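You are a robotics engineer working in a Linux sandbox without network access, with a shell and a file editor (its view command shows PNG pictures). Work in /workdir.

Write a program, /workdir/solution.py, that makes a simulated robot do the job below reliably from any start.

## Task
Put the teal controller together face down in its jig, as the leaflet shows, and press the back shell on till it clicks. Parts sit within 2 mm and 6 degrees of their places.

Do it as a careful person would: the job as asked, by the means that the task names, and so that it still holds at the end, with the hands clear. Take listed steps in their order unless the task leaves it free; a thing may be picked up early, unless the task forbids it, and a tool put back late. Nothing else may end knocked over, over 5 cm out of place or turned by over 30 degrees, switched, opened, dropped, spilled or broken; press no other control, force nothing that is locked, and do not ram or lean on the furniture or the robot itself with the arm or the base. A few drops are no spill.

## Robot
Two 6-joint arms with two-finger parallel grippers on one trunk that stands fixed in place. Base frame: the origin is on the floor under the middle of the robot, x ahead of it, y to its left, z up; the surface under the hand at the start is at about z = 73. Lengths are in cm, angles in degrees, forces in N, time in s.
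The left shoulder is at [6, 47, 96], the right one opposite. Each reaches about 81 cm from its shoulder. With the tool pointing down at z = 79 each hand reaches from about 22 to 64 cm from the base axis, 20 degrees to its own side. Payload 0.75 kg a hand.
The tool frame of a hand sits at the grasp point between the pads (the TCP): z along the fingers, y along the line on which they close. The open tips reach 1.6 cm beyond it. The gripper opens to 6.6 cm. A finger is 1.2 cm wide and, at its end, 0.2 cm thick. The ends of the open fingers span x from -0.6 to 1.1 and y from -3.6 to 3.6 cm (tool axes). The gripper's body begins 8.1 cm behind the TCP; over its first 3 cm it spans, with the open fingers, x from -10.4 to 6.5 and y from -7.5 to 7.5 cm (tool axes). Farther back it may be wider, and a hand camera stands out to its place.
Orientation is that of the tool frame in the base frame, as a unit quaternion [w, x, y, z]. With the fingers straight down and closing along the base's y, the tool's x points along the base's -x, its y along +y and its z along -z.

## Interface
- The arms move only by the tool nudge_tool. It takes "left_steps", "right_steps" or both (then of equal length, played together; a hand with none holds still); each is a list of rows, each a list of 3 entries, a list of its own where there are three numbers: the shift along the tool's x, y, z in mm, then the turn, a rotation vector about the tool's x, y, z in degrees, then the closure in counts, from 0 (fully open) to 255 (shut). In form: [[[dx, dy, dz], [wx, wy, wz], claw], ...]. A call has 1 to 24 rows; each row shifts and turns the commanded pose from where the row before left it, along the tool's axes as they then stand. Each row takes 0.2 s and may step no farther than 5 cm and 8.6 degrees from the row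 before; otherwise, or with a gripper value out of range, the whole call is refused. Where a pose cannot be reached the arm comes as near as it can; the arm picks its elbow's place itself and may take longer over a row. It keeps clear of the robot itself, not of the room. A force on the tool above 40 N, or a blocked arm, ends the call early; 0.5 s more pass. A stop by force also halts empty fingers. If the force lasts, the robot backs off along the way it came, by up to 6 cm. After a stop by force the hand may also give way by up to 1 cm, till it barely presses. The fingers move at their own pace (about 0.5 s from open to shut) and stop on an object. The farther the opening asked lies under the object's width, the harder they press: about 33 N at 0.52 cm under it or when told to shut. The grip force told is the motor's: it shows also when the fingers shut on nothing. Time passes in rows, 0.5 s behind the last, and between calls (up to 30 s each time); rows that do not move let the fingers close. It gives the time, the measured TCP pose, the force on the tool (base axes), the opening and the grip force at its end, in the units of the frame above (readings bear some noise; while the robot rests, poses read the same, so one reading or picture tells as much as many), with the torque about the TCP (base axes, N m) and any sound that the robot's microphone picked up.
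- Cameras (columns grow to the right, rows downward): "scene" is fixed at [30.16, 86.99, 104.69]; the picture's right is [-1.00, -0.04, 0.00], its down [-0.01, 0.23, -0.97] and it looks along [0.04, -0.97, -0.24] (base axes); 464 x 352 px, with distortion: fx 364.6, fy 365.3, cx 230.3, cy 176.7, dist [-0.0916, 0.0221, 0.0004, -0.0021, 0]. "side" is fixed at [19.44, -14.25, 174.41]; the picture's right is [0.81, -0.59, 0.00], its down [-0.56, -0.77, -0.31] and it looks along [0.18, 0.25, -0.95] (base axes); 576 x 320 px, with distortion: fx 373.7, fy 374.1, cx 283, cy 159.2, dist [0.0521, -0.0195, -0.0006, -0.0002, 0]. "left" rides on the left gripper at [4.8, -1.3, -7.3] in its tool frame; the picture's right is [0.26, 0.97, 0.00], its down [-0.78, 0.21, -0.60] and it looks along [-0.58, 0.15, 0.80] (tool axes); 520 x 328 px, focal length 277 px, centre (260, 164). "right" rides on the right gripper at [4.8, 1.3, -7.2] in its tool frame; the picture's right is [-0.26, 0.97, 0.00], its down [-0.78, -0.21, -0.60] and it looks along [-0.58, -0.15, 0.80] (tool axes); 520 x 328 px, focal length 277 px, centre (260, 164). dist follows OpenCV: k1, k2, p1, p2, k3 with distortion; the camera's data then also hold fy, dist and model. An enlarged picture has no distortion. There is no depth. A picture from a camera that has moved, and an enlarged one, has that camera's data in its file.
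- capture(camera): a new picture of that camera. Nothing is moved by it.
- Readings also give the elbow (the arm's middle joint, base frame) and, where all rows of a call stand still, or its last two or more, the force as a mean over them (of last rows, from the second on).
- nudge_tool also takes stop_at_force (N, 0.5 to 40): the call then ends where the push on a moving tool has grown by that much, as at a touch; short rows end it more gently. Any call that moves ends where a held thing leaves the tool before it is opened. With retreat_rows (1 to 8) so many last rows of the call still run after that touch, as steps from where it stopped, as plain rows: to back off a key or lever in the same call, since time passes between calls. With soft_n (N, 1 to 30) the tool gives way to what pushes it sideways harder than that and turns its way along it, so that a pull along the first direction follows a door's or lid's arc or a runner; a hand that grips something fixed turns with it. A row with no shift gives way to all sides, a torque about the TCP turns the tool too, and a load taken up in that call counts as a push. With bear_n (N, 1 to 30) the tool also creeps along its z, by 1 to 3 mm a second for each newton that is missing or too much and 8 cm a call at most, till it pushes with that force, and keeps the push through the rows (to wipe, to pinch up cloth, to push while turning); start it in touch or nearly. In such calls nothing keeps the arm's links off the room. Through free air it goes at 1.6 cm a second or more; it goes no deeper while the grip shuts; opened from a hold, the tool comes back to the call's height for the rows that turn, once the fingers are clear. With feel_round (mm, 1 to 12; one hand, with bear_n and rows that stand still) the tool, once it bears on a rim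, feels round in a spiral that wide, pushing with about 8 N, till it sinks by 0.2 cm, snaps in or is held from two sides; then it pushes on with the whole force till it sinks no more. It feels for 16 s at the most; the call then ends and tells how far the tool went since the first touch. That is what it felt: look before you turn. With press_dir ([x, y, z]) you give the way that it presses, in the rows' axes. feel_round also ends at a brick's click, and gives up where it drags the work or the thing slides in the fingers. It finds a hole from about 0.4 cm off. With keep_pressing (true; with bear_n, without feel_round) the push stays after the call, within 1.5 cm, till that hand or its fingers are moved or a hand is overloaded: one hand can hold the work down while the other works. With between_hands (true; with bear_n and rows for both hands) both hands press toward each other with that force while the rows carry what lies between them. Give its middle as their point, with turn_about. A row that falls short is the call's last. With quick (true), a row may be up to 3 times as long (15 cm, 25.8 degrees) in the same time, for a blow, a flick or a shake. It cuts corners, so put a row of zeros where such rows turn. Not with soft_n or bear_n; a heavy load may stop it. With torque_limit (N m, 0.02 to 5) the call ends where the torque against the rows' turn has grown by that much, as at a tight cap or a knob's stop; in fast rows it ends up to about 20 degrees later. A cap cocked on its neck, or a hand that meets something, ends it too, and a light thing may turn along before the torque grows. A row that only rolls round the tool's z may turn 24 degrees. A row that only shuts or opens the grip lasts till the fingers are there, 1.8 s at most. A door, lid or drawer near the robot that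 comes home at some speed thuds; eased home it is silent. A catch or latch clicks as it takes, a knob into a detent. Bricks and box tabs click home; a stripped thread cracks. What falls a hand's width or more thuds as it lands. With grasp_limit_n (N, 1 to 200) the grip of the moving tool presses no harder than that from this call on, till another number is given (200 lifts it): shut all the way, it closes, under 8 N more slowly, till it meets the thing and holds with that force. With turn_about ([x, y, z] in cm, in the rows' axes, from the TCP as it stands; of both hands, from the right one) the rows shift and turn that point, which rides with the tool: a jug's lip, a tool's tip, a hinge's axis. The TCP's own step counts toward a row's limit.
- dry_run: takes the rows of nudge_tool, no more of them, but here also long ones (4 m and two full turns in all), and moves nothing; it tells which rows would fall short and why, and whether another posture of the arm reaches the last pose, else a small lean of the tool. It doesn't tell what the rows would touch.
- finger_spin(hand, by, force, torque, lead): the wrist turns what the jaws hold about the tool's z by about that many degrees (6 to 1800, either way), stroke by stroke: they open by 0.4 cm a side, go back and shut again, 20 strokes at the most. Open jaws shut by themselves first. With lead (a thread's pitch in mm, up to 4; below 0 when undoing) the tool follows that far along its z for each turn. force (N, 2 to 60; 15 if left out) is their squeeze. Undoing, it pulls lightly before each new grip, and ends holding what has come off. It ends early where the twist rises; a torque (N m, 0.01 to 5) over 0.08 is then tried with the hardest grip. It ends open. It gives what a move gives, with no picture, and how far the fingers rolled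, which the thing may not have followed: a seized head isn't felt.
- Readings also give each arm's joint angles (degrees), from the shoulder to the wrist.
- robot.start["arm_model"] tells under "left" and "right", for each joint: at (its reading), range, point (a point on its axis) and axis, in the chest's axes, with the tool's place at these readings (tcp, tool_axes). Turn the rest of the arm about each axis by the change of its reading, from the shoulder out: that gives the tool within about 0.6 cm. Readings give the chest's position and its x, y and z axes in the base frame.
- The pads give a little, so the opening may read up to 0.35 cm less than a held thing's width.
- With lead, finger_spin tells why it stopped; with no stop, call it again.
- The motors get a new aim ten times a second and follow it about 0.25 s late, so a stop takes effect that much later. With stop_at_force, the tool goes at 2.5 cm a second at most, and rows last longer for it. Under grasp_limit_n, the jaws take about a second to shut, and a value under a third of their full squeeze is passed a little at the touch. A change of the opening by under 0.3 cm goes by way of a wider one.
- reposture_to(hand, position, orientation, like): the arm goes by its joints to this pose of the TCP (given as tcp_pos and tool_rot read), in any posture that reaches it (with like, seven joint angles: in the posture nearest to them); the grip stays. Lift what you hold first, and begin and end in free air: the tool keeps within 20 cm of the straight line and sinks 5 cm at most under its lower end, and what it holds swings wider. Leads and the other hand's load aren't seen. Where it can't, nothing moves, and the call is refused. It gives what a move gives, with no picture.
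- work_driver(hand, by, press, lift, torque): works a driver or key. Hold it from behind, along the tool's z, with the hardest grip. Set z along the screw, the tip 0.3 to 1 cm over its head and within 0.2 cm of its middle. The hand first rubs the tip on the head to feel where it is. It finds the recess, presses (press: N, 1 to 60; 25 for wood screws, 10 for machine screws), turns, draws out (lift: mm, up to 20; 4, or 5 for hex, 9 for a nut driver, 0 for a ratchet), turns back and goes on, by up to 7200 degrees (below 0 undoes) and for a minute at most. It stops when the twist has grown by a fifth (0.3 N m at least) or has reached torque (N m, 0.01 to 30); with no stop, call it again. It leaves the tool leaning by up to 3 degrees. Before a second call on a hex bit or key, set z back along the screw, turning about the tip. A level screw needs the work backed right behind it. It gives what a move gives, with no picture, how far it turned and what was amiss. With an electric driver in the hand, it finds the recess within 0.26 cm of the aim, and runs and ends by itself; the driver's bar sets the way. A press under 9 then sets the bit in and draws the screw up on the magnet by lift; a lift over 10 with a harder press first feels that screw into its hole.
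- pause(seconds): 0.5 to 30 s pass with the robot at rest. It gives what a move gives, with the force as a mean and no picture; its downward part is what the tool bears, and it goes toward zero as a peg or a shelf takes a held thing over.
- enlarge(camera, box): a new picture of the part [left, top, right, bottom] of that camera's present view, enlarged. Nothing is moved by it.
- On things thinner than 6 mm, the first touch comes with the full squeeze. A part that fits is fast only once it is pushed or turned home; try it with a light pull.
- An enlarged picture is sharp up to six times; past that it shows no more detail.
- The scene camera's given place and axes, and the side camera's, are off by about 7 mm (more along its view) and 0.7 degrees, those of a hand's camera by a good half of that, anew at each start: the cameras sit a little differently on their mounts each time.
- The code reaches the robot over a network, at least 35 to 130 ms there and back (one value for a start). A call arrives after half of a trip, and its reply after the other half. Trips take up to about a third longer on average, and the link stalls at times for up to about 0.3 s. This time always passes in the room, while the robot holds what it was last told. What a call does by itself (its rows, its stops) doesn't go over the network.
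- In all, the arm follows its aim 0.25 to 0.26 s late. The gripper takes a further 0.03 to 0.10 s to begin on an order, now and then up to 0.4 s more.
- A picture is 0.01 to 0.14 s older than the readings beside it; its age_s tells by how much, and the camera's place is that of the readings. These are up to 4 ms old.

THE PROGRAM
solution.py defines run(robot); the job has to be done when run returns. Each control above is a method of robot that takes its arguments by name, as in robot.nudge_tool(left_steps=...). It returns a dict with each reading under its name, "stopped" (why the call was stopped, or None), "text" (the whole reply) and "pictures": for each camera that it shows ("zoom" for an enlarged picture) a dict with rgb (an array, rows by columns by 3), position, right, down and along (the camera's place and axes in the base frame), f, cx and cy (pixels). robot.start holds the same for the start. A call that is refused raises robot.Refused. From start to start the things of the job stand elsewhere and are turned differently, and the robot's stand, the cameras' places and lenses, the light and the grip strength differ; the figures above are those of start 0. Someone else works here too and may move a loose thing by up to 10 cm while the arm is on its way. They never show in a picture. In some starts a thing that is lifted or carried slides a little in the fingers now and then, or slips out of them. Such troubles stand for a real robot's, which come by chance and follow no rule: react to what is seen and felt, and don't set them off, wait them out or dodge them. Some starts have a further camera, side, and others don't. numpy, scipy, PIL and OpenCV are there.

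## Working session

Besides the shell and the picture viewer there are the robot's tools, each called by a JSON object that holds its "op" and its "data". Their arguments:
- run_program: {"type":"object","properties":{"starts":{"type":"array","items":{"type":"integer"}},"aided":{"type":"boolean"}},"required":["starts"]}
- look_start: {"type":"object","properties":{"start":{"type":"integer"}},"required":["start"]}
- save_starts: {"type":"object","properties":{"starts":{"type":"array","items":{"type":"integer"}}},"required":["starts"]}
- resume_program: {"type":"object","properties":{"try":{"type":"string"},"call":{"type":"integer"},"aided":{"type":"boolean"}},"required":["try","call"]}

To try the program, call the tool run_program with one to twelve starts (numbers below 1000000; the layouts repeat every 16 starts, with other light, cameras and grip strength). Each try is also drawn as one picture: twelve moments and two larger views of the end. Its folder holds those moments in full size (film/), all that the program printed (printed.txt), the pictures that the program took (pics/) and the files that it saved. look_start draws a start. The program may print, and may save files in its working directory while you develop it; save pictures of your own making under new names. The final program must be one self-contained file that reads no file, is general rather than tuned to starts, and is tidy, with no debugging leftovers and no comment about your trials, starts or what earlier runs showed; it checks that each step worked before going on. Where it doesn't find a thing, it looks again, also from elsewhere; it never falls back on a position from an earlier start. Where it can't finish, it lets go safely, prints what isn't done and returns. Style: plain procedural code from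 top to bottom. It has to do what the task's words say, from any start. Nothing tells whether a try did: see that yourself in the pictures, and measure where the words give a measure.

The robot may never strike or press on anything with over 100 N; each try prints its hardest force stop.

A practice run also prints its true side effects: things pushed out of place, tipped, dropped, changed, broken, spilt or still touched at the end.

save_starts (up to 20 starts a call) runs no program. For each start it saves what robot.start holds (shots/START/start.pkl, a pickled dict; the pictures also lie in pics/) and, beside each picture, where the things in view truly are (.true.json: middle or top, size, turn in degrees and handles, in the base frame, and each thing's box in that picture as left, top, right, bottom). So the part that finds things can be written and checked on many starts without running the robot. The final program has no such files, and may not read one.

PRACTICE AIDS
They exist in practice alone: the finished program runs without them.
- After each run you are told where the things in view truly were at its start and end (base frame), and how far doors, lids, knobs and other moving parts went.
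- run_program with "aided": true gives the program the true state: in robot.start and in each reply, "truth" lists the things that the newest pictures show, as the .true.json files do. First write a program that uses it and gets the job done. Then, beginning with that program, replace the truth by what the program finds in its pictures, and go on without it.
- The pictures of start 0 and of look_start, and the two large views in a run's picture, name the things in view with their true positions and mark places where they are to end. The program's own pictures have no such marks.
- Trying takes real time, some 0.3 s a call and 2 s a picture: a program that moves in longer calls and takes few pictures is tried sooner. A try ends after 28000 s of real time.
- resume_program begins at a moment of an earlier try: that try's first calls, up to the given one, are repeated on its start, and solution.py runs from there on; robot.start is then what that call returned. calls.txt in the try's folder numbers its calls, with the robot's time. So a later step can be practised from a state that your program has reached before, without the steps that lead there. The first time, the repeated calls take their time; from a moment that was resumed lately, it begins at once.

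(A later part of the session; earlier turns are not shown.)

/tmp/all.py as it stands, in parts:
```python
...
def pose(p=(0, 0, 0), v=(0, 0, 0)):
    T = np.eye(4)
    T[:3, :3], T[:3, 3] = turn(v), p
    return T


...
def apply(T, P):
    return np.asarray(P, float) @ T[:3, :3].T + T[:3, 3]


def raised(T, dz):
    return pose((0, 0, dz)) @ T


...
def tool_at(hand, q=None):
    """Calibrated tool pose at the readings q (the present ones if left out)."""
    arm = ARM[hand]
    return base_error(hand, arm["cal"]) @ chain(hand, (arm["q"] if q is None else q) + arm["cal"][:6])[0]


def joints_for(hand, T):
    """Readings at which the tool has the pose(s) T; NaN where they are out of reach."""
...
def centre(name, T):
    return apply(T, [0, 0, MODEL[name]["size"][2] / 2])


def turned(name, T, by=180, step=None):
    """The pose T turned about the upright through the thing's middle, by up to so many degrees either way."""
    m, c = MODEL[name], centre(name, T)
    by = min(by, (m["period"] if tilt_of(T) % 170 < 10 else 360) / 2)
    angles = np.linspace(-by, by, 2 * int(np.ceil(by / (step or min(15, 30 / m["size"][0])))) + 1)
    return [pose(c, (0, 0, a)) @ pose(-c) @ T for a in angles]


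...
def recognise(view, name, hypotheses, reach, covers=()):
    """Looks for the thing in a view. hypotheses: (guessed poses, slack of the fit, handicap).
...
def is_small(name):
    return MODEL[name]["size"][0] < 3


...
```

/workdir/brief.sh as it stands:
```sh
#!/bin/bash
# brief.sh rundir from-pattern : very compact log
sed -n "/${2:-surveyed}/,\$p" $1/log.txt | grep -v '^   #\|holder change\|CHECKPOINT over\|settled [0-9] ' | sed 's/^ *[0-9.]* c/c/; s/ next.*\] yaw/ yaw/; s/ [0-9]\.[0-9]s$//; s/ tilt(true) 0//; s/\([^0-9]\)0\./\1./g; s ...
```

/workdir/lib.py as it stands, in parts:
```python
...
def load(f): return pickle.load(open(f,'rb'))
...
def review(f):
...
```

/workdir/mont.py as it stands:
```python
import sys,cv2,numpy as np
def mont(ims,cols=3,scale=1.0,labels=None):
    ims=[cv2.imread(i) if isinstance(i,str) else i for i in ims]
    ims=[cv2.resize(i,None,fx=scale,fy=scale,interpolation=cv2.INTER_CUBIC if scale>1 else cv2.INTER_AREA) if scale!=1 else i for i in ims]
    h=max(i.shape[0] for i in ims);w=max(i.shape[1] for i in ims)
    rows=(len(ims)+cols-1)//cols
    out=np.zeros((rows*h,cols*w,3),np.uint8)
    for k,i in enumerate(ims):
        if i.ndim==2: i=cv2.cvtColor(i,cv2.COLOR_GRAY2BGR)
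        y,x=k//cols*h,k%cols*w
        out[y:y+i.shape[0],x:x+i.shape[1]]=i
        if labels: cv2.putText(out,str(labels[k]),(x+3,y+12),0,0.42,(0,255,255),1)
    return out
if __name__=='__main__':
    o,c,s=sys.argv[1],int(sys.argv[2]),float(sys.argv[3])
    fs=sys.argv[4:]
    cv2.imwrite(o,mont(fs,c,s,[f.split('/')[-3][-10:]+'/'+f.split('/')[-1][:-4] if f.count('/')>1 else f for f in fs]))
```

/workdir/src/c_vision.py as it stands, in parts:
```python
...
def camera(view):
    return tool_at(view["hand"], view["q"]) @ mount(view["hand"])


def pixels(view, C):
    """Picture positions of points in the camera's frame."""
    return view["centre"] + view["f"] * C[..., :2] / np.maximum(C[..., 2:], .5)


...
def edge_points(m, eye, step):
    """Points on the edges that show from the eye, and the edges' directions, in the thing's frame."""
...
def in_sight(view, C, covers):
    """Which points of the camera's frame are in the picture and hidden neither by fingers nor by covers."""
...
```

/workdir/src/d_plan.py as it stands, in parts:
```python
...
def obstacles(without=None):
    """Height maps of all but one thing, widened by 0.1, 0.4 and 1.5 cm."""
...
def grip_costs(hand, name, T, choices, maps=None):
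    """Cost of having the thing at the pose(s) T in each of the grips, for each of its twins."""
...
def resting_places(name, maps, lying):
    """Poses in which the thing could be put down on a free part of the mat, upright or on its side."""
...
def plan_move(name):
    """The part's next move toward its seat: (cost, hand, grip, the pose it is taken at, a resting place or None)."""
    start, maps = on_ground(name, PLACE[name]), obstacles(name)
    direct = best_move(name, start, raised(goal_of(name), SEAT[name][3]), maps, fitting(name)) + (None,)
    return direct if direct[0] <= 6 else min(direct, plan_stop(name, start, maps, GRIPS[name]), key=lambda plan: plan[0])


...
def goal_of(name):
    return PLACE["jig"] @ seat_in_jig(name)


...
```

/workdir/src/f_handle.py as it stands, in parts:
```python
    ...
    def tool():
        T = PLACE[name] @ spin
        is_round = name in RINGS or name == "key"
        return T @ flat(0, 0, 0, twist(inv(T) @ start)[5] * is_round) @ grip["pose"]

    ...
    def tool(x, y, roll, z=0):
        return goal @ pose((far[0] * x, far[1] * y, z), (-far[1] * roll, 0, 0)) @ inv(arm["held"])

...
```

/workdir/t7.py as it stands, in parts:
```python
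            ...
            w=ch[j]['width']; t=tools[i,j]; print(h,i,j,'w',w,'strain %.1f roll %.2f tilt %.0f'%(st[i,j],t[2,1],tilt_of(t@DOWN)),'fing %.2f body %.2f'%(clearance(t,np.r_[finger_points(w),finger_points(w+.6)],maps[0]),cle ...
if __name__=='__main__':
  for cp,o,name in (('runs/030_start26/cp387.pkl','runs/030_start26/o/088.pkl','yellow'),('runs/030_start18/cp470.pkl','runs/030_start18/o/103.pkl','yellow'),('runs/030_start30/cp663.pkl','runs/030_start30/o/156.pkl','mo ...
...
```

View /workdir/v/a.png

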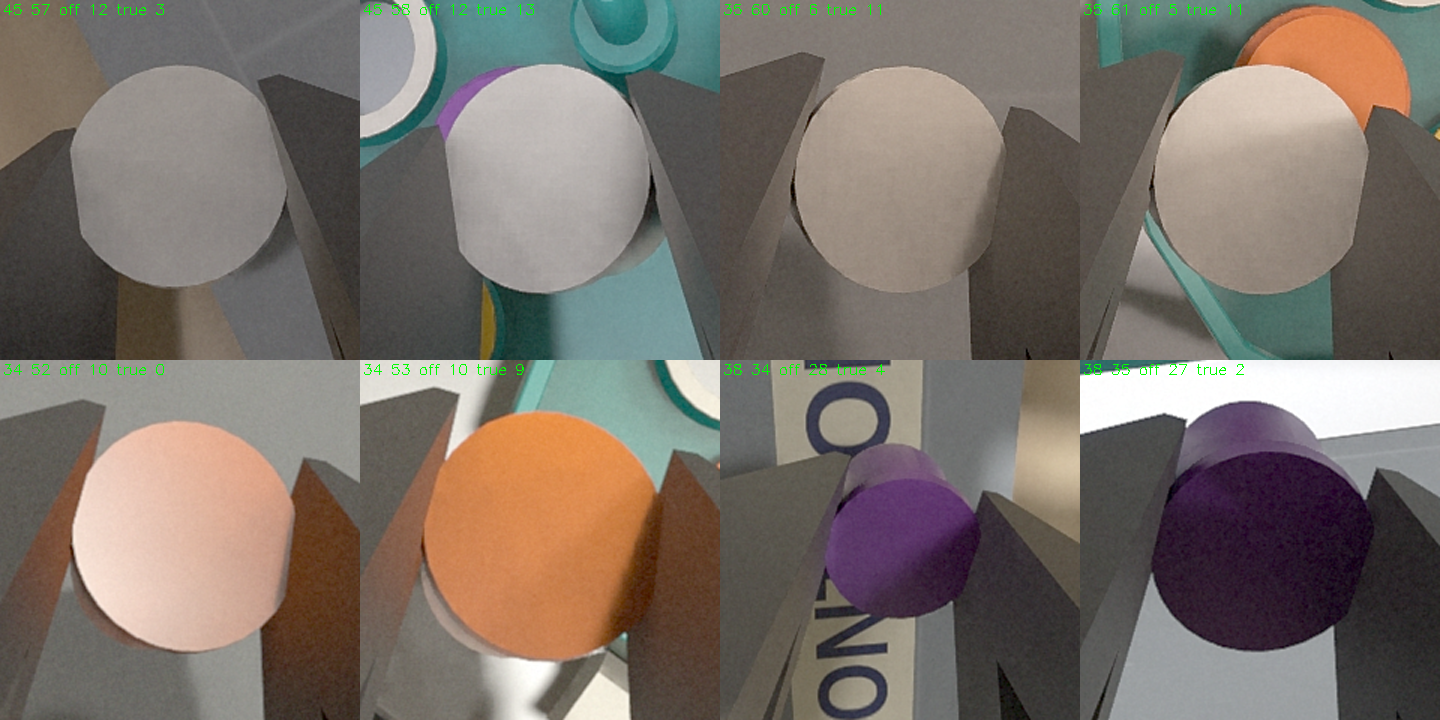

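```bash
cd /workdir; ./brief.sh runs/031_start46 "done battery" 130 | head -52; ./brief.sh runs/031_start42 "done motor" 130 | grep -v "held change\|jig change" | head -36
```

```text
c485 CHECKPOINT done battery
c485 PLAN motor 5.8 right lean 25 1.4 [51.61 -24.77]
c490 #114 motor r r1.5 q .81 s .72 p .64 sh 1.00 yaw -.9 tilt(true) 21 z .13
c491 #115 motor r r1.5 q .84 s .78 p .64 sh 1.00 yaw .4 tilt(true) 21 z .69
c491 lies otherwise [.53 -.49 -.02 -13.02 -17.39 .16]
c491 PLAN motor inf left lean -20 1.4
c491 SHOVE motor 3.7648990550234185 right
c494 #116 motor r r1.5 q .85 s .78 p .43 sh .79 yaw .3 tilt(true) 21 z .70
c502 candidate motor [62.92 -27.05 73.6]
c503 #117 motor r r1.5 q .90 s .81 p 1.00 sh 1.00 yaw .8 z .17
c503 PLAN motor 1.7 right lean 30 2.6
c505 #118 motor r r1.5 q .95 s .86 p 1.00 sh 1.00 yaw .2 z .20
c508 #119 motor r r.6 q .95 s .86 p 1.00 sh 1.00 yaw .1 z .09
c515 shut 2.51 13.1 grip error [. .02 . .07 .83 .41]
c517 #120 motor r r.3 q .95 s .86 p 1.00 sh .82 yaw -22.7 tilt 2.8 
c517 held change [-.06 -.01 .09 .05 2.1 .06] o 2.51
c521 #121 motor r r.3 q .95 s .86 p 1.00 sh .82 yaw -90.7 tilt 1.5 
c521 held change [. -. -.01 .01 -.01 .04] o 2.51
c522 #122 jig r r2.0 q .89 s .80 p .84 sh .66 yaw -90.2 tilt .7 
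c522 jig change [.05 .01 -.09 -.71 .3 .2]
c526 #123 seat change [-.02 -.05 .04 -.05 .21 .1] s .81 sh .46
c531 before [.03 .08 .25]
c532 after [-.03 -.03 -.17] [-5.8 -4.8 6.7]
c533 further [-.02 -.01 -.18] [-6.7 -7.2 7.3]
c534 rubbed [.13 .05 -.19] [-6. -7.6 6.]
c534 down [.13 .05 -.19] [-6. -7.6 6.]
c538 #124 under [-.3 .24 -.12 .4 -.64 -.06] s .79 sh .98
c539 #125 motor r r.4 q .85 s .80 p 1.00 sh 1.00 yaw -.6 tilt(true) 11 z .46
c539 SEATED motor [.49 .08 . 1.22 -11.42 .98] .52 [76.1, 77.7] 11
c541 #126 under [.01 -.1 .12 .27 -.41 -.44] s .81 sh 1.00
c542 #127 motor r r.4 q .74 s .69 p 1.00 sh 1.00 yaw 2.0 tilt(true) 11 z .50
c542 SEATED motor [.59 .49 -. .06 -7.46 3.99] .40 [76.1, 77.7] 11
c542 PLAN motor 1.5 right lean 30 1.4
c545 #128 motor r r1.5 q .90 s .86 p .32 sh .97 yaw -.5 tilt(true) 11 z .28
c550 #129 motor r r.6 q .85 s .85 p .00 sh .98 yaw -.1 tilt(true) 11 z .35
c551 #130 motor r r.6 q .86 s .86 p .04 sh .97 yaw -.6 tilt(true) 11 z .30
c556 shut 1.32 12.7 grip error [-.08 . -.14 -.1 .46 .4]
c558 #131 motor r r.3 q .94 s .85 p .63 sh .66 yaw -90.0 tilt 8.1 
c558 held change [-.01 -.01 .12 -.17 .89 -.49] o 1.32
c560 #132 motor r r.3 q .86 s .86 p .00 sh .60 yaw -91.0 tilt 1.4 
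c560 held change [-. -.03 -.03 -1.66 .06 .18] o 1.32
c561 #133 jig r r2.0 q .79 s .82 p -.04 sh .41 yaw -90.1 tilt 1.3 
c563 #134 jig r r12.0 q .85 s .82 p .21 sh .47 yaw -90.5 tilt 1.3 
c563 jig change [.01 -.02 -.19 .47 -.5 .1]
c565 #135 motor r r.3 q .85 s .85 p .00 sh .60 yaw -90.9 tilt 2.7 
c565 held change [-. .02 -. 1.57 .06 -.13] o 1.32
c566 #136 jig r r2.0 q .79 s .83 p -.07 sh .40 yaw -90.1 tilt 1.3 
c568 #137 jig r r12.0 q .88 s .80 p .54 sh .47 yaw -90.9 tilt 1.5 
c568 jig change [.02 -.04 .21 -.76 -.33 -.38]
c570 #138 motor r r.3 q .88 s .85 p .18 sh .60 yaw -91.3 tilt 2.0 
c570 held change [-. .01 .01 .49 -.04 .19] o 1.32
c571 #139 jig r r2.0 q .77 s .83 p -.04 sh .39 yaw -90.1 tilt 1.3 
c534 CHECKPOINT done motor
c534 PLAN back 1.8 right lean 25 5.8
c536 #132 back r r1.5 q .93 s .84 p 1.00 sh .65 yaw -.1 z -.16
c540 #133 back r r.6 q .94 s .85 p 1.00 sh .59 yaw -.1 z -.16
c547 shut 5.71 18.5 grip error [-.01 . -.03 -.91 .97 .55]
c549 #134 back r r.3 q .92 s .85 p 1.00 sh .43 yaw -92.3 tilt .9 
c551 #135 back r r.3 q .92 s .85 p 1.00 sh .43 yaw -80.1 tilt 1.6 
c552 #136 jig r r2.0 q .74 s .80 p .84 sh .30 yaw -79.7 tilt 2.1 
c558 above [-.2 .44 .63 -3.1 -.08 -.27] [-1. 1.]
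c559 sunk [-.18 .23 .03 -3.63 -.1 -.16] [-8. -4.4 3.3]
c560 stroke [.03 -.14 -.17 -2.45 -.28 -.45] [12.2 7.2 8.1]
c561 stroke [.19 -.23 -.23 -.18 -.19 -.33] [9.9 4.4 10.1]
c562 stroke [.21 -.4 -.27 .15 -.13 .41] [12. 7.3 8.5]
c563 stroke [.2 -.37 -.28 -.39 -.37 .63] [-9.7 -5.9 11.1]
c568 #137 under [.16 -.02 -.29 -1.01 -1.43 -.23] s .69 sh .74
c569 #138 back r r.4 q .89 s .80 p 1.00 sh 1.00 yaw -.6 tilt(true) 3 z .21
c569 SEATED back [. -.28 -. 2.56 .33 .32] .12 [75.7, 77.8] 3
c569 CHECKPOINT done back
c574 PRESS 6.0 [-.03 -.07 .36] [9.1 6.4 11.]
c575 PRESS 14.0 [-.12 -.16 .32] [10.7 8.1 20.7]
c576 DEVIATE right aim [35.51 61.14 51.69 9.08 62.74 149.84] q [35.56 56.92 49.93 10.04 61.21 149.51] []
c576 PRESS 20 [-.32 -.35 .28] [2. 3.2 25.6]
c577 PRESS 0 [-.29 -.32 .36] [4.2 2.5 1.6]
c583 PRESS 6.0 [-.21 -.03 .29] [-2.7 -1.8 10.2]
c584 PRESS 14.0 [-.3 -.09 .28] [2.9 1.8 18.9]
c585 DEVIATE right aim [32.83 60.55 51.42 7.38 67.44 147.71] q [32.76 56.59 49.89 8.47 66.11 147.51] []
c585 PRESS 20 [-.35 -.13 .26] [5.2 4.6 24.1]
c586 PRESS 0 [-.26 -.07 .32] [4.7 3.5 .8]
c592 PRESS 6.0 [.1 .04 .45] [-.8 -1. 12.4]
c593 PRESS 14.0 [-.06 -.09 .4] [2.8 3.1 20.]
c594 DEVIATE right aim [38.28 62.7 49.99 10.65 59.14 151.11] q [38.25 58.31 48.09 12.27 57.18 150.52] []
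c594 PRESS 20 [-.34 -.32 .34] [1.1 1.9 26.9]
c595 PRESS 0 [-.33 -.25 .46] [-.3 -.8 1.7]
c596 PLAN back 2.9 right lean 30 5.8
c598 #139 back r r1.5 q .95 s .86 p 1.00 sh .65 yaw .4 tilt(true) 3 z .14
c600 #140 back r r.6 q .95 s .86 p 1.00 sh .59 yaw -.1 tilt(true) 3 z .20
```

```bash
cd /workdir; python3 mont.py v/a.png 4 0.72 runs/031_start46/o/{121,122,123,125,127,129,133,134}.jpg;  ./brief.sh runs/031_start46 "c571 .*139" 110 | sed -n '2,12p'; tail -4 runs/031_start46/log.txt | cut -c1-150
```

```text
c573 #140 jig r r12.0 q .88 s .81 p .50 sh .46 yaw -90.7 tilt 1.8 
c573 jig change [-.07 .02 .01 -.06 -.33 .21]
c574 STOP [45.42 -2.83 73.6]
c576 #141 motor r r.3 q .86 s .86 p .00 sh .60 yaw -104.8 tilt 1.7 
c576 held change [-. -.04 . -2.13 .04 -.15] o 1.32
c579 put down at [45.33 -3. 73.67]
c581 PLAN motor 1.0 right lean 25 1.4
c583 #142 motor r r1.5 q .87 s .87 p .00 sh 1.00 yaw .5 z .02
c584 #143 motor r r1.5 q .86 s .86 p .00 sh 1.00 yaw .2 z .08
c586 candidate motor [45.33 -3. 73.6]
c587 #144 motor r r1.5 q .86 s .86 p .00 sh 1.00 yaw .3 z .11
1090.2 c720 see#220 motor r r1.5 q 0.69 seen 0.71 paint 0.10 share 1.00 next 0.64 [33.47  1.79 72.57] yaw -85.5 tilt 25.9 err [-11.63   4.99] yaw 19.5
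1098.1 c722 candidate motor [45.38 -3.06 73.6 ]
1098.1 c723 see#221 motor r r1.5 q 0.90 seen 0.81 paint 1.00 share 1.00 next 0.90 [45.24 -2.96 73.73] yaw -104.5 tilt 0.7 err [-0.06  0.14] yaw 0.5 ti
1104.1 c724 END
```

View /workdir/v/a.png

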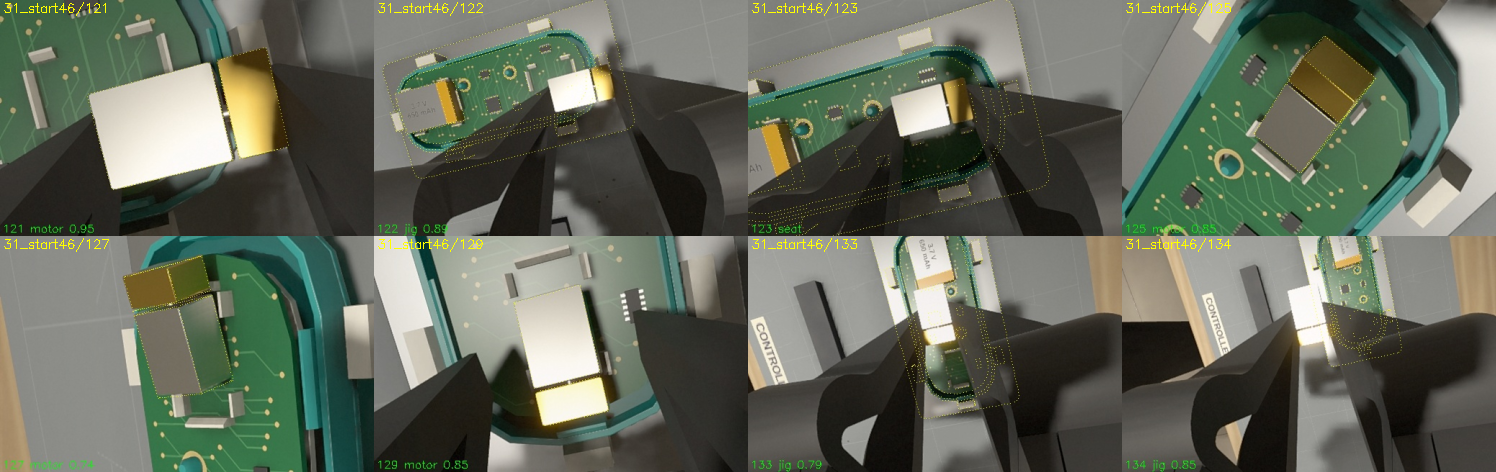

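```bash
cd /workdir; cat > t31.py <<'E'
from lib import *
def solidity(view,m,T,covers=(),n=7,k=3,floor=.008):
    P,way=edge_points(m,inv(T)[:3,3],max(2*norm(T[:3,3])/view['f'],norm(np.diff(m['edges'],axis=1),axis=2).sum()/1500))
    good=in_sight(view,apply(T,P),covers)
    if good.sum()<12: return 0
    P,way=P[good],way[good]
    u=pixels(view,apply(T,P)); normal=(pixels(view,apply(T,P+way*.01))-u)[:,::-1]*[1,-1]; normal/=norm(normal,axis=1)[:,None]+1e-9
    q=(u[:,None]+normal[:,None]*np.arange(-14,15)[:,None]-.5).astype('f4')
    line=cv2.blur(cv2.remap(view['image'],q[...,0],q[...,1],cv2.INTER_LINEAR,borderMode=cv2.BORDER_REPLICATE),(1,n))
    slope,drift=(line[:,5:-3]-line[:,3:-5])/2,(line[:,8:]-line[:,:-8])/8
    sharp=norm(slope-drift,axis=2)/(line[:,4:-4].mean(2)+20)
    on=sharp[:,9:12].max(1); off=np.median(sharp)
    return (on>max(k*off,floor)).mean()
if __name__=='__main__':
  rows=[]
  for f in sorted(glob.glob('runs/03[01]_*/o/*.pkl')):
    d=load(f)
    if 'name' not in d or not d['found'] or not d['truth']: continue
    d,v=review(f); n=d['name']; x=d['found'][0]; T=inv(camera(v))@x['pose']
    held=d['held'][v['hand']][0]==n
    e=norm(centre(n,x['pose'])[:2]-d['truth']['centre'][:2])
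    rows.append(dict(f=f,n=n,held=held,e=e,seen=x['seen'],paint=x['paint'],share=x['share'],q=x['quality'],reach=d['reach'],s=[solidity(v,MODEL[n],T,d['covers'],*a) for a in ((7,3),(7,4),(11,4),(11,6))]))
  pickle.dump(rows,open('v/rows.pkl','wb'))
E
time python3 t31.py; cat > t32.py <<'E'
import pickle,numpy as np
np.set_printoptions(precision=2,suppress=True,linewidth=200)
R=[r for r in pickle.load(open('v/rows.pkl','rb')) if not r['held']]
for n in sorted({r['n'] for r in R}):
    T=[r for r in R if r['n']==n and r['e']<.6 and r['q']>.6]; F=[r for r in R if r['n']==n and r['e']>2]
    print(n,len(T),len(F))
    for lab,S,p in (('T',T,[0,3,10,50]),('F',F,[50,90,97,100])):
        if S: print('  ',lab,'seen',np.percentile([r['seen'] for r in S],p),*[np.percentile([r['s'][k] for r in S],p) for k in range(4)])
E
python3 t32.py | sed 's/\([ -[]\)0\./\1./g'
```

```text
back 14 0
   T seen [.76 .77 .79 .84] [.75 .78 .84 .98] [.55 .55 .56 .81] [.56 .61 .68 .83] [.24 .25 .25 .42]
battery 39 2
   T seen [.8  .8  .82 .86] [.78 .84 .89 .99] [.64 .72 .83 .98] [.69 .71 .84 .99] [.53 .55 .72 .94]
   F seen [.32 .36 .36 .36] [.31 .32 .32 .32] [.25 .26 .26 .26] [.27 .27 .28 .28] [.26 .26 .26 .27]
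board 30 32
   T seen [.83 .83 .84 .85] [.65 .66 .75 .82] [.45 .45 .59 .73] [.42 .44 .57 .72] [.13 .2  .3  .48]
   F seen [.55 .61 .67 .69] [.4  .5  .53 .61] [.33 .47 .5  .58] [.33 .48 .54 .6 ] [.19 .42 .51 .52]
front 65 2
   T seen [.83 .83 .84 .85] [.52 .52 .56 .65] [.37 .39 .41 .51] [.35 .38 .4  .51] [.12 .13 .15 .26]
   F seen [.41 .46 .46 .47] [.46 .51 .52 .53] [.37 .46 .48 .48] [.39 .46 .47 .48] [.32 .42 .44 .44]
jig 290 13
   T seen [.64 .74 .78 .82] [.4  .53 .63 .81] [.26 .38 .48 .7 ] [.21 .34 .45 .71] [.08 .17 .26 .53]
   F seen [.81 .84 .84 .85] [.9  .92 .93 .94] [.81 .86 .86 .86] [.81 .86 .87 .87] [.64 .76 .78 .78]
key 86 0
   T seen [.6  .65 .74 .79] [.4  .68 .72 .89] [.33 .56 .64 .81] [.32 .59 .67 .83] [.25 .41 .52 .73]
motor 128 110
   T seen [.55 .59 .64 .81] [.4  .57 .68 .88] [.32 .48 .59 .83] [.33 .48 .59 .83] [.05 .27 .4  .72]
   F seen [.56 .7  .74 .77] [.59 .85 .88 .91] [.55 .81 .85 .89] [.56 .83 .88 .91] [.51 .71 .77 .83]
orange 49 2
   T seen [.79 .8  .8  .84] [.6  .63 .68 1.  ] [.37 .38 .44 .98] [.37 .42 .47 .99] [.   .   .05 .78]
   F seen [.48 .52 .53 .53] [.4  .47 .48 .49] [.32 .4  .41 .42] [.34 .41 .42 .43] [.22 .33 .35 .36]
purple 82 0
   T seen [.64 .77 .79 .85] [.59 .62 .69 1.  ] [.36 .48 .56 1.  ] [.39 .49 .56 1.  ] [.21 .24 .32 .97]
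sheet 33 32
   T seen [.86 .86 .86 .86] [.93 .94 .94 .97] [.84 .85 .9  .94] [.84 .86 .9  .93] [.3  .45 .52 .81]
   F seen [.38 .52 .6  .66] [.47 .58 .7  .77] [.43 .55 .69 .77] [.43 .57 .69 .77] [.4  .54 .67 .72]
white 59 7
   T seen [.64 .74 .8  .83] [.46 .68 .74 .99] [.34 .61 .66 .97] [.35 .61 .65 .97] [.15 .26 .46 .92]
   F seen [.67 .78 .84 .87] [.5  .77 .93 1.  ] [.45 .73 .92 1.  ] [.48 .7  .91 1.  ] [.31 .41 .42 .42]
yellow 66 0
   T seen [.54 .56 .72 .81] [.41 .5  .68 .85] [.3  .37 .47 .71] [.27 .38 .5  .72] [.   .04 .18 .54]
real	0m42.617s
user	0m41.098s
sys	0m3.136s
```

```bash
cd /workdir; cat > t32.py <<'E'
import pickle,numpy as np
R=[r for r in pickle.load(open('v/rows.pkl','rb')) if not r['held']]
def s(r): return '%s/%s %.2f p%.1f r%.1f'%(r['f'][7:8]+r['f'][14:16],r['f'][-7:-4],r['seen'],r['paint'],r['reach'])
for n in sorted({r['n'] for r in R}):
    T=[r for r in R if r['n']==n and r['e']<.45 and r['q']>.6 and (r['seen']<.74 or r['paint']<.05 and n!='motor')]; F=[r for r in R if r['n']==n and r['e']>2 and r['seen']>.7 and n!='jig']
    if T: print(n,'T','; '.join(map(s,T[:22])),len(T))
    if F: print(n,'F','; '.join(map(s,F[:22])),len(F))
E
python3 t32.py | sed 's/\([ prr-]\)0\./\1./g'
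```

```text
jig T 017/017 .82 p-.1 r2.0; 030/017 .81 p-.6 r2.0; 030/020 .79 p-.5 r2.0; 030/023 .81 p-.4 r2.0; 134/129 .73 p1.0 r12.0; 134/131 .64 p1.0 r2.0; 134/132 .70 p.8 r12.0; 134/134 .64 p.9 r2.0; 134/135 .70 p.9 r12.0; 134/222 .74 p1.0 r2.0; 135/105 .71 p1.0 r2.0; 135/133 .73 p.7 r2.0; 138/017 .81 p.0 r2.0; 146/133 .82 p-.0 r2.0; 146/136 .83 p-.1 r2.0; 146/139 .83 p-.0 r2.0; 147/017 .81 p-.2 r2.0 17
key T 019/028 .60 p1.0 r1.5; 019/031 .65 p1.0 r1.5; 135/026 .60 p1.0 r1.5; 135/030 .73 p1.0 r1.5; 144/023 .82 p-.1 r.6; 144/024 .82 p-.1 r.6; 146/026 .72 p1.0 r1.5; 146/027 .73 p1.0 r1.5; 146/028 .69 p1.0 r.6; 146/029 .65 p1.0 r.6; 147/025 .72 p1.0 r1.5 11
motor T 134/139 .55 p.7 r1.5; 134/144 .64 p.3 r1.5; 134/148 .65 p.4 r1.5; 134/149 .58 p.8 r1.5; 134/152 .65 p.1 r1.5; 134/153 .70 p.0 r1.5; 134/154 .73 p.0 r1.5; 134/157 .69 p.3 r1.5; 134/158 .71 p.5 r1.5; 134/169 .65 p.1 r1.5; 134/170 .59 p.5 r1.5; 134/174 .64 p.1 r1.5; 134/177 .73 p1.0 r1.5; 134/178 .70 p.9 r1.5; 134/179 .63 p.0 r1.5; 134/180 .61 p.3 r1.5; 134/181 .67 p.0 r1.5; 134/182 .71 p.0 r1.5; 134/184 .62 p.3 r1.5; 134/187 .63 p.8 r1.5; 134/190 .67 p.0 r1.5; 134/191 .73 p.0 r1.5 43
motor F 138/136 .75 p.6 r1.5; 138/138 .70 p.1 r1.5; 138/140 .71 p.3 r1.5; 138/155 .77 p.1 r1.5; 138/156 .76 p.1 r1.5; 138/176 .71 p-.0 r1.5; 138/183 .70 p.3 r1.5; 138/184 .71 p.5 r1.5; 138/194 .77 p.3 r1.5; 146/220 .71 p.1 r1.5 10
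purple T 018/076 .84 p.0 r.6; 026/067 .64 p1.0 r.4; 029/040 .86 p-.0 r1.5; 029/041 .86 p-.0 r1.5; 029/043 .86 p-.0 r1.5; 029/044 .86 p-.0 r1.5; 029/046 .86 p-.0 r1.5; 029/047 .86 p-.0 r1.5; 029/049 .86 p-.0 r1.5; 029/050 .86 p-.0 r1.5; 029/052 .86 p-.0 r1.5; 029/053 .86 p-.0 r1.5; 029/055 .86 p-.0 r1.5; 029/056 .86 p-.0 r1.5; 029/058 .86 p-.0 r1.5; 029/059 .86 p-.0 r1.5; 029/061 .86 p-.0 r1.5; 029/062 .86 p-.0 r1.5; 029/064 .86 p-.0 r1.5; 029/065 .86 p-.0 r1.5; 030/081 .86 p.0 r1.5; 030/082 .86 p.0 r.6 26
white T 144/057 .64 p1.0 r1.5; 144/069 .64 p.8 r.4 2
white F 144/080 .87 p1.0 r1.5; 144/082 .72 p1.0 r1.5 2
yellow T 018/102 .55 p.9 r1.5; 018/103 .69 p.6 r1.5; 134/068 .56 p1.0 r1.5; 138/066 .60 p1.0 r1.5; 138/070 .69 p.8 r.6; 138/071 .72 p.8 r.6; 138/077 .74 p1.0 r.6; 138/078 .71 p1.0 r.6; 142/076 .73 p.3 r.6 9
```

```bash
cd /workdir; cat t7.py | head -30; grep -h SOUND runs/03*/log.txt | cut -c14- | sed 's/^[0-9 c]*//' | sort | uniq -c; cat > t33.py <<'E'
from lib import *
d=load('runs/031_start47/cp281.pkl')
for k in ('ARM','PLACE','ROOM','FITTED','STATUS'): globals()[k].update(d[k])
MODEL['jig']=d['jig']
r=load('runs/031_start47/o/074.pkl'); h='right'; q=r['view']['q']; held=inv(tool_at(h,q))@r['found'][0]['pose']
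c,hand,grip,start,stop=plan_move('sheet'); print(c,joints_for(h,start@grip['pose']),joints_for(h,goal_of('sheet')@grip['pose']))
ARM[h].update(q=q,load='sheet',held=held,width=4.4)
for z in (0,.66,4.5,5.2): print(joints_for(h,raised(goal_of('sheet'),z)@inv(held)))
g=dict(pose=inv(held)@pose((0,0,-.6)),width=4.4,cost=0)
print(grip_costs(h,'sheet',tool_at(h)@held,[g],obstacles()),grip_costs(h,'sheet',tool_at(h)@held,[g]),q)
stops=resting_places('sheet',obstacles(),False); print(len(stops),np.isfinite(grip_costs(h,'sheet',stops,[g])).sum(),np.isfinite(grip_costs(h,'sheet',stops,[g],obstacles())).sum())
E
python3 t33.py
```

```text
from lib import *
def rest(f):
    d=load(f)
    for k in ('ARM','PLACE','ROOM','FITTED','STATUS'): globals()[k].clear(); globals()[k].update(d[k])
    MODEL['jig']=d['jig']
def why(name):
    T=on_ground(name,PLACE[name]); maps=obstacles(name); ch=GRIPS[name]
    print(name,PLACE[name][:3,3],T[:3,3],tilt_of(T),yaw_of(T),'ground',ROOM['ground'][cells_of(T[:3,3])])
    for h in HANDS:
        tools=twins(name,T)[:,None]@np.array([g['pose'] for g in ch]); st=strain(h,tools)+strain(h,raised(tools,4.5))/4
        lev=abs(tools[...,2,1])<.4; ok=np.isfinite(st)&lev
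        for i,j in sorted(zip(*np.nonzero(ok)),key=lambda ij:st[ij]+(tools[ij][2,1]/.15)**2)[:8]:
            w=ch[j]['width']; t=tools[i,j]; print(h,i,j,'w',w,'strain %.1f roll %.2f tilt %.0f'%(st[i,j],t[2,1],tilt_of(t@DOWN)),'fing %.2f body %.2f'%(clearance(t,np.r_[finger_points(w),finger_points(w+.6)],maps[0]),clearance(t,BODY,maps[2])))
if __name__=='__main__':
  for cp,o,name in (('runs/030_start26/cp387.pkl','runs/030_start26/o/088.pkl','yellow'),('runs/030_start18/cp470.pkl','runs/030_start18/o/103.pkl','yellow'),('runs/030_start30/cp663.pkl','runs/030_start30/o/156.pkl','motor')):
    rest(cp); PLACE[name]=load(o)['found'][0]['pose']
    t=time.time(); p=plan_move(name); print('PLAN',p[0],p[1],p[2] and (p[2]['width'],np.arcsin(p[2]['pose'][2,0])/RAD),p[4] is not None and (p[4][:3,3],tilt_of(p[4])),time.time()-t)
    if p[4] is not None:
        PLACE[name]=p[4]; p=plan_move(name); print('THEN',p[0],p[1],p[2] and np.arcsin(p[2]['pose'][2,0])/RAD,p[4] is not None and (p[4][:3,3],tilt_of(p[4])))
    PLACE[name]=load(o)['found'][0]['pose']; print('shove',plan_shove(name)[:2])
      1 OUND heard: pop
      4 OUND heard: snap
      1 OUND heard: thud
      1 OUND heard: thud, thud
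2.2236743859044137 [ 46.32  47.11  85.17  47.13  29.62 103.21] [ 35.43  62.06  51.5   35.13  52.9  107.38]
[ 34.68  64.96  45.82  35.03  58.67 110.36]
[ 34.68  64.21  46.03  34.82  59.11 110.75]
[ 34.68  60.27  46.3   33.51  62.07 113.29]
[ 34.68  59.63  46.18  33.26  62.68 113.8 ]
[[0.]] [[0.]] [ 45.74  45.73  84.33  45.    32.48 103.65]
2500 253 0
```

```bash
cd /workdir; python3 -c "
import pickle
d=pickle.load(open('shots/0/start.pkl','rb'))
for h in ('left','right'): print(h,[j['range'] for j in d['arm_model'][h]['joints']] if 'joints' in d['arm_model'][h] else d['arm_model'][h])
" | cut -c1-600; grep -h -B3 -A6 "heard: pop" runs/031_start35/log.txt | cut -c1-140; grep -h "^   # miss" runs/03[01]*/log.txt | sed 's/.*sag//' | python3 -c "
import sys,numpy as np
A=np.array([[float(x) for x in l.strip().strip('[]').split()] for l in sys.stdin]); print(len(A)); print(np.percentile(A,[0,2,25,50,75,98,100],axis=0).round(2))"
```

```text
left {'at': [42.85, 16.05, 0.01, 80.01, 0.01, 84.85, 42.64], 'range': [[-175.0, 175.0], [-104.0, 70.0], [0.0, 0.0], [2.0, 178.0], [-175.0, 175.0], [-105.0, 126.0], [-175.0, 175.0]], 'point': [[6.0, 47.0, -4.8], [6.0, 47.0, 0.0], [6.0, 47.0, 0.0], [16.28, 37.47, 27.18], [30.86, 23.94, 25.07], [38.15, 17.18, 24.02], [38.03, 17.29, 13.54]], 'axis': [[0.0, 0.0, -1.0], [0.6801, 0.7332, 0.0], [0.0, 0.0, 0.0], [0.6801, 0.7332, 0.0], [-0.7291, 0.6763, 0.1056], [0.6801, 0.7332, -0.0001], [0.0117, -0.0107, 0.9999]], 'slides': [False, False, False, False, False, False, False], 'tcp': [37.92, 17.39, 4.04]
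right {'at': [53.19, 22.38, 0.0, 63.9, 0.01, 94.7, 52.85], 'range': [[-175.0, 175.0], [-104.0, 70.0], [0.0, 0.0], [2.0, 178.0], [-175.0, 175.0], [-105.0, 126.0], [-175.0, 175.0]], 'point': [[6.0, -47.0, -4.81], [6.0, -47.0, 0.0], [6.0, -47.0, 0.0], [16.14, -33.45, 25.47], [28.1, -17.47, 26.77], [34.08, -9.48, 27.42], [33.97, -9.62, 16.95]], 'axis': [[0.0, 0.0, 1.0], [-0.8006, 0.5992, 0.0], [0.0, 0.0, 0.0], [-0.8006, 0.5992, 0.0], [0.5979, 0.7989, 0.0649], [-0.8006, 0.5992, 0.0002], [-0.0104, -0.0137, -0.9999]], 'slides': [False, False, False, False, False, False, False], 'tcp': [33.88, -9.75, 
 782.1 c503 sunk [-0.33  0.39  0.24 -2.78  0.22 -0.08] [-8.3 -6.1  4.9]
 783.9 c504 SOUND heard: snap
 783.9 c504 stroke [-0.02  0.15 -0.08 -1.99 -0.03 -0.05] [13.4  9.2  7.3]
 784.7 c505 SOUND heard: pop
 793.4 c509 see#134 under [ 0.02  0.24 -0.3   1.77 -2.35 -0.94] seen 0.80 share 0.79
 793.4 c510 see#135 back r r0.4 q 0.87 seen 0.78 paint 1.00 share 1.00 next 0.87 [52.39 -5.53 75.95] yaw -88.9 tilt 0.9 err [0.28 0.47] yaw 
 793.4 c510 SEATED back [-0.13 -0.1  -0.    1.26 -0.4   0.67] 0.16 [75.9, 77.6] 0
 793.4 c510 CHECKPOINT done back
 798.8 c513 settled 2 [ 0.24 -0.28 -0.56 -0.01 -0.02  0.01]
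 800.2 c514 SOUND heard: snap
174
[[-1.51 -0.85 -0.66 -1.07 -0.94 -2.42]
 [-1.28 -0.85 -0.52 -0.98 -0.71 -2.02]
 [-0.27 -0.52 -0.13 -0.4  -0.44 -0.54]
 [-0.07  0.15  0.3   0.05 -0.22 -0.12]
 [ 0.09  1.14  0.6   0.22 -0.01  0.21]
 [ 0.38  3.48  1.61  2.69  0.41  0.75]
 [ 0.53  4.16  1.75  3.21  0.55  0.77]]
```

```bash
cd /workdir; cat > t34.py <<'E'
from lib import *
out=[]
AN=(0,-30,-20,-13,-7,7,13,20,30)
for d in sorted(glob.glob('runs/03[01]_*')):
    first={}; prev=None
    for f in sorted(glob.glob(d+'/o/*.pkl')):
        r=load(f)
        if 'name' not in r: continue
        n=r['name']; h=r['view']['hand']
        if r['held'][h][0]!=n:
            if n!='jig': first.pop(n,None)
            continue
        if not is_small(n) or r['reach']>1: continue
        r,v=review(f); H=first.setdefault(n,r['held'][h][1]); tool=tool_at(h,v['q'])
        qs=[];ch=[]
        for a in AN:
            T=tool@pose(PINCH,(0,a,0))@pose(-np.array(PINCH))@H
            fo=recognise(v,n,[(turned(n,T,4),[.2,.2,.2,.3,.3,6 if n=='key' else 2],0)],.3)
            qs.append(fo[0]['seen']); c=apply(inv(tool)@fo[0]['pose'],apply(inv(H),PINCH))-PINCH; ch.append(c)
        out.append(dict(f=f,n=n,qs=np.array(qs),ch=np.array(ch),t=r['truth']['tilt']))
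pickle.dump(out,open('v/held.pkl','wb'))
E
time python3 t34.py; cat > t35.py <<'E'
import pickle,numpy as np
np.set_printoptions(precision=2,suppress=True,linewidth=200)
O=pickle.load(open('v/held.pkl','rb')); AN=(0,-30,-20,-13,-7,7,13,20,30); print(len(O))
for o in O:
    g=o['qs'].max()-o['qs'][0]
    if g>.02 or o['qs'][0]<.72: print(o['f'][7:8]+o['f'][14:16],o['f'][-7:-4],o['n'][:3],(o['qs']*100).round().astype(int),AN[o['qs'].argmax()],'t',o['t'],o['ch'][0])
E
python3 t35.py| sed 's/\([ prr[-]\)0\./\1./g' | tr -s ' '
```

```text
258
017 045 ora [65 66 62 58 64 56 48 58 47] -30 t 5 [-.05 .1 .23]
017 047 ora [63 66 63 55 59 59 53 41 46] -30 t 2 [-.01 .08 .16]
017 055 whi [68 69 67 64 66 54 48 42 39] -30 t 5 [-.09 .08 .12]
017 057 whi [67 65 69 63 62 55 47 56 48] -20 t 1 [-.11 .08 .14]
017 065 yel [65 63 62 62 62 58 59 56 47] 0 t 4 [-.08 .07 .15]
017 067 yel [65 67 66 58 63 55 58 55 44] -30 t 2 [-.08 .07 .15]
018 065 key [71 44 45 50 56 58 42 41 39] 0 t 0 [-.09 .03 -.03]
018 095 whi [79 33 41 53 62 84 81 83 77] 7 t 2 [-.04 .02 .02]
019 035 key [70 60 61 60 72 64 64 63 62] -7 t 26 [-.11 .02 -.2 ]
019 037 key [72 56 57 59 68 60 59 57 56] 0 t 1 [-.06 . -.23]
022 062 ora [69 71 77 77 77 61 61 57 61] -7 t 5 [-.15 .05 .13]
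022 081 yel [77 38 41 42 58 80 76 77 53] 7 t 2 [ .09 -.03 .06]
026 057 pur [71 71 68 68 67 69 59 63 59] -30 t 4 [-.17 .09 .13]
026 058 pur [70 64 67 63 66 62 59 72 64] 20 t 1 [-.19 .11 .22]
026 061 pur [66 44 51 57 63 66 46 34 31] 7 t 3 [-.19 -.1 .17]
026 062 pur [64 34 53 57 59 65 40 31 25] 7 t 2 [-.17 -.09 .12]
028 053 whi [62 74 71 68 62 51 42 36 33] -30 t 4 [-.15 .08 .17]
028 055 whi [67 70 70 66 63 53 43 35 32] -20 t 3 [-.15 .1 .17]
029 029 key [68 52 53 55 62 56 45 42 32] 0 t 23 [ .01 -.02 .07]
029 106 yel [70 73 75 73 74 56 42 44 53] -20 t 3 [-.03 -.04 .12]
029 107 yel [66 72 75 74 74 62 50 49 49] -20 t 3 [-.02 -.04 .11]
030 116 yel [81 57 78 79 83 78 57 48 44] -7 t 0 [-.07 .02 .1 ]
030 117 yel [62 65 61 72 70 58 58 61 56] -13 t 1 [ .22 -.04 -.37]
134 044 pur [78 47 47 71 81 80 78 60 46] -7 t 5 [-.09 -.01 -.16]
134 052 ora [75 51 57 70 76 76 78 73 50] 13 t 0 [-.1 .02 .1 ]
134 079 yel [71 42 41 51 57 67 69 71 62] 0 t 2 [-.02 -.01 -.06]
134 114 mot [75 71 79 83 82 68 62 64 66] -13 t 0 [ .04 . -.01]
134 123 mot [79 71 73 81 82 66 61 62 59] -7 t 9 [ .05 .01 -.04]
134 127 mot [73 70 81 83 83 80 81 77 74] -13 t 13 [ .35 .05 -.73]
134 130 mot [68 68 82 82 83 69 78 65 65] -7 t 18 [-.28 -.01 .18]
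134 133 mot [63 67 79 82 81 65 77 62 70] -13 t 20 [ .14 .02 -.23]
134 136 mot [74 67 80 80 81 77 80 73 72] -7 t 21 [-.23 -.03 .09]
134 219 mot [67 74 73 73 74 68 64 71 70] -7 t 103 [-.38 -.17 .39]
134 220 mot [63 69 68 68 68 65 65 64 52] -30 t 87 [-.23 -.15 .16]
138 033 pur [65 56 72 68 66 63 66 57 52] -20 t 4 [-.38 .07 .57]
138 035 pur [70 67 70 70 70 63 68 64 49] 0 t 2 [-.62 .25 1.08]
138 043 ora [78 57 81 81 80 54 54 43 37] -13 t 2 [ .05 .03 -.08]
138 065 yel [75 68 77 75 75 67 57 49 44] -20 t 4 [ .09 .02 -.04]
138 074 yel [58 60 49 52 57 54 55 47 43] -30 t 89 [ .03 . -. ]
138 079 yel [66 53 59 55 82 71 74 73 62] -7 t 81 [-.28 .03 .39]
138 081 yel [74 45 55 70 78 71 75 76 57] -7 t 3 [-.19 .02 .19]
142 082 yel [78 33 43 57 65 82 81 81 65] 7 t 74 [-.14 .02 -.17]
142 083 yel [70 34 45 52 64 80 76 79 63] 7 t 4 [-.13 .02 -.18]
144 036 pur [70 71 73 72 69 59 48 43 45] -20 t 4 [-.05 .05 -.03]
144 055 whi [55 63 60 57 50 59 60 59 54] -30 t 1 [ .46 -.24 -.56]
144 061 whi [65 69 72 75 76 60 54 50 50] -7 t 5 [-.16 .06 .07]
144 063 whi [65 77 80 79 78 60 56 53 51] -20 t 6 [-.09 .05 -.04]
144 086 whi [67 67 75 75 75 59 58 61 56] -13 t 16 [-.17 .09 .53]
144 088 whi [64 65 70 73 75 57 55 52 50] -7 t 15 [-.17 .08 .55]
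145 057 whi [79 45 55 60 63 83 82 81 64] 7 t 3 [ .15 -.02 .01]
145 058 whi [70 44 51 55 61 78 74 74 57] 7 t 13 [ .24 -.03 -.15]
145 066 whi [71 36 52 56 61 73 73 71 54] 7 t 13 [ .13 -.03 .01]
147 030 key [71 57 58 60 63 71 63 59 56] 7 t 1 [ .08 -.05 -.06]
147 047 ora [74 60 72 78 76 77 66 57 61] -13 t 0 [-.23 .05 .32]
147 065 yel [76 58 68 79 76 76 64 58 58] -13 t 1 [-.04 .05 -.04]
real	6m33.711s
user	6m29.916s
sys	0m0.924s
```

```bash
cd /workdir; ./brief.sh runs/031_start46 "done front" 120 | grep -v "seat change\|jig" | head -44; python3 mont.py v/a.png 4 0.72 runs/031_start46/o/0{27,29,30,31,33,39}.jpg runs/031_start42/o/0{30,31}.jpg
```

```text
c100 CHECKPOINT done front
c100 PLAN key 5.2 left lean -5 2.9 [35.37 3.09]
c103 #22 key l r1.5 q .87 s .78 p 1.00 sh 1.00 yaw 9.7 z .02
c106 #23 key l r.6 q .85 s .76 p 1.00 sh 1.00 yaw 8.6 z .03
c109 shut 2.77 22.9 grip error [-.01 . . -.26 .71 -11.68]
c111 #24 key l r.3 q .85 s .76 p 1.00 sh .72 yaw -63.2 tilt .7 
c111 held change [-.03 -.02 .16 -.85 .5 -6.9] o 2.77
c112 STOP [35.37 3.09 73.6]
c114 #25 key l r.3 q .86 s .77 p 1.00 sh .72 yaw -88.9 tilt .8 
c114 held change [-. . . -. .04 .83] o 2.77
c117 put down at [35.37 3.3 73.61]
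c119 PLAN key 1.2 right lean -15 2.9
c122 #26 key r r1.5 q .81 s .72 p 1.00 sh 1.00 yaw 2.0 z .02
c123 #27 key r r1.5 q .82 s .73 p 1.00 sh 1.00 yaw 1.8 z .02
c128 #28 key r r.6 q .78 s .69 p 1.00 sh 1.00 yaw 1.1 z .01
c129 #29 key r r.6 q .74 s .65 p 1.00 sh 1.00 yaw .7 z .01
c134 shut 2.77 23.6 grip error [.05 .05 -.01 .36 -.11 -1.59]
c136 #30 key r r.3 q .83 s .74 p .89 sh .73 yaw .1 tilt 1.3 
c136 held change [-.03 -.03 .15 -1.08 1.03 1.31] o 2.77
c138 #31 key r r.3 q .86 s .77 p 1.00 sh .73 yaw 1.2 tilt .6 
c138 held change [-.03 -.01 .02 .15 .54 1.52] o 2.77
c145 before [.05 .03 .23]
c146 after [-.01 .04 -.04] [-.8 -.8 5.7]
c153 before [.09 .02 .21]
c154 after [-.02 -.03 -.04] [-9.9 -7.9 5.]
c157 before [-.03 -.02 .32]
c158 after [-.18 -.12 -.17] [-6.3 -6.8 1.7]
c159 further [-.18 -.16 -.24] [-5.3 -6.6 1.2]
c168 before [.12 .19 .26]
c169 after [.18 .16 .07] [-3.8 -4.8 6.9]
c179 before [.08 . .4]
c180 after [.08 -.05 .05] [-5.5 -4.8 6.4]
c186 before [.01 .11 .18]
c187 after [.03 .24 .1] [2.3 1.6 6.3]
c191 #39 key r r.3 q .83 s .74 p 1.00 sh .73 yaw -1.6 tilt 1.0 
c191 held change [.01 -. -. -.09 -.37 -1.17] o 2.77
c200 before [.11 .09 .29]
c201 after [.08 .04 .07] [-2.4 -2.7 4.1]
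c205 before [.07 .03 .3]
c206 after [-. -.07 -.35] [-4.5 -5.9 2.7]
c207 s at [-.05 -.04 -.38]
c207 down [-.05 -.04 -.38] [-4.5 -5.9 2.7]
c211 #44 under [-.03 -.17 -.09 .36 .34 -.03] s .83 sh .88
c212 #45 key r r.4 q .91 s .82 p .88 sh .79 yaw 2.3 z .00
```

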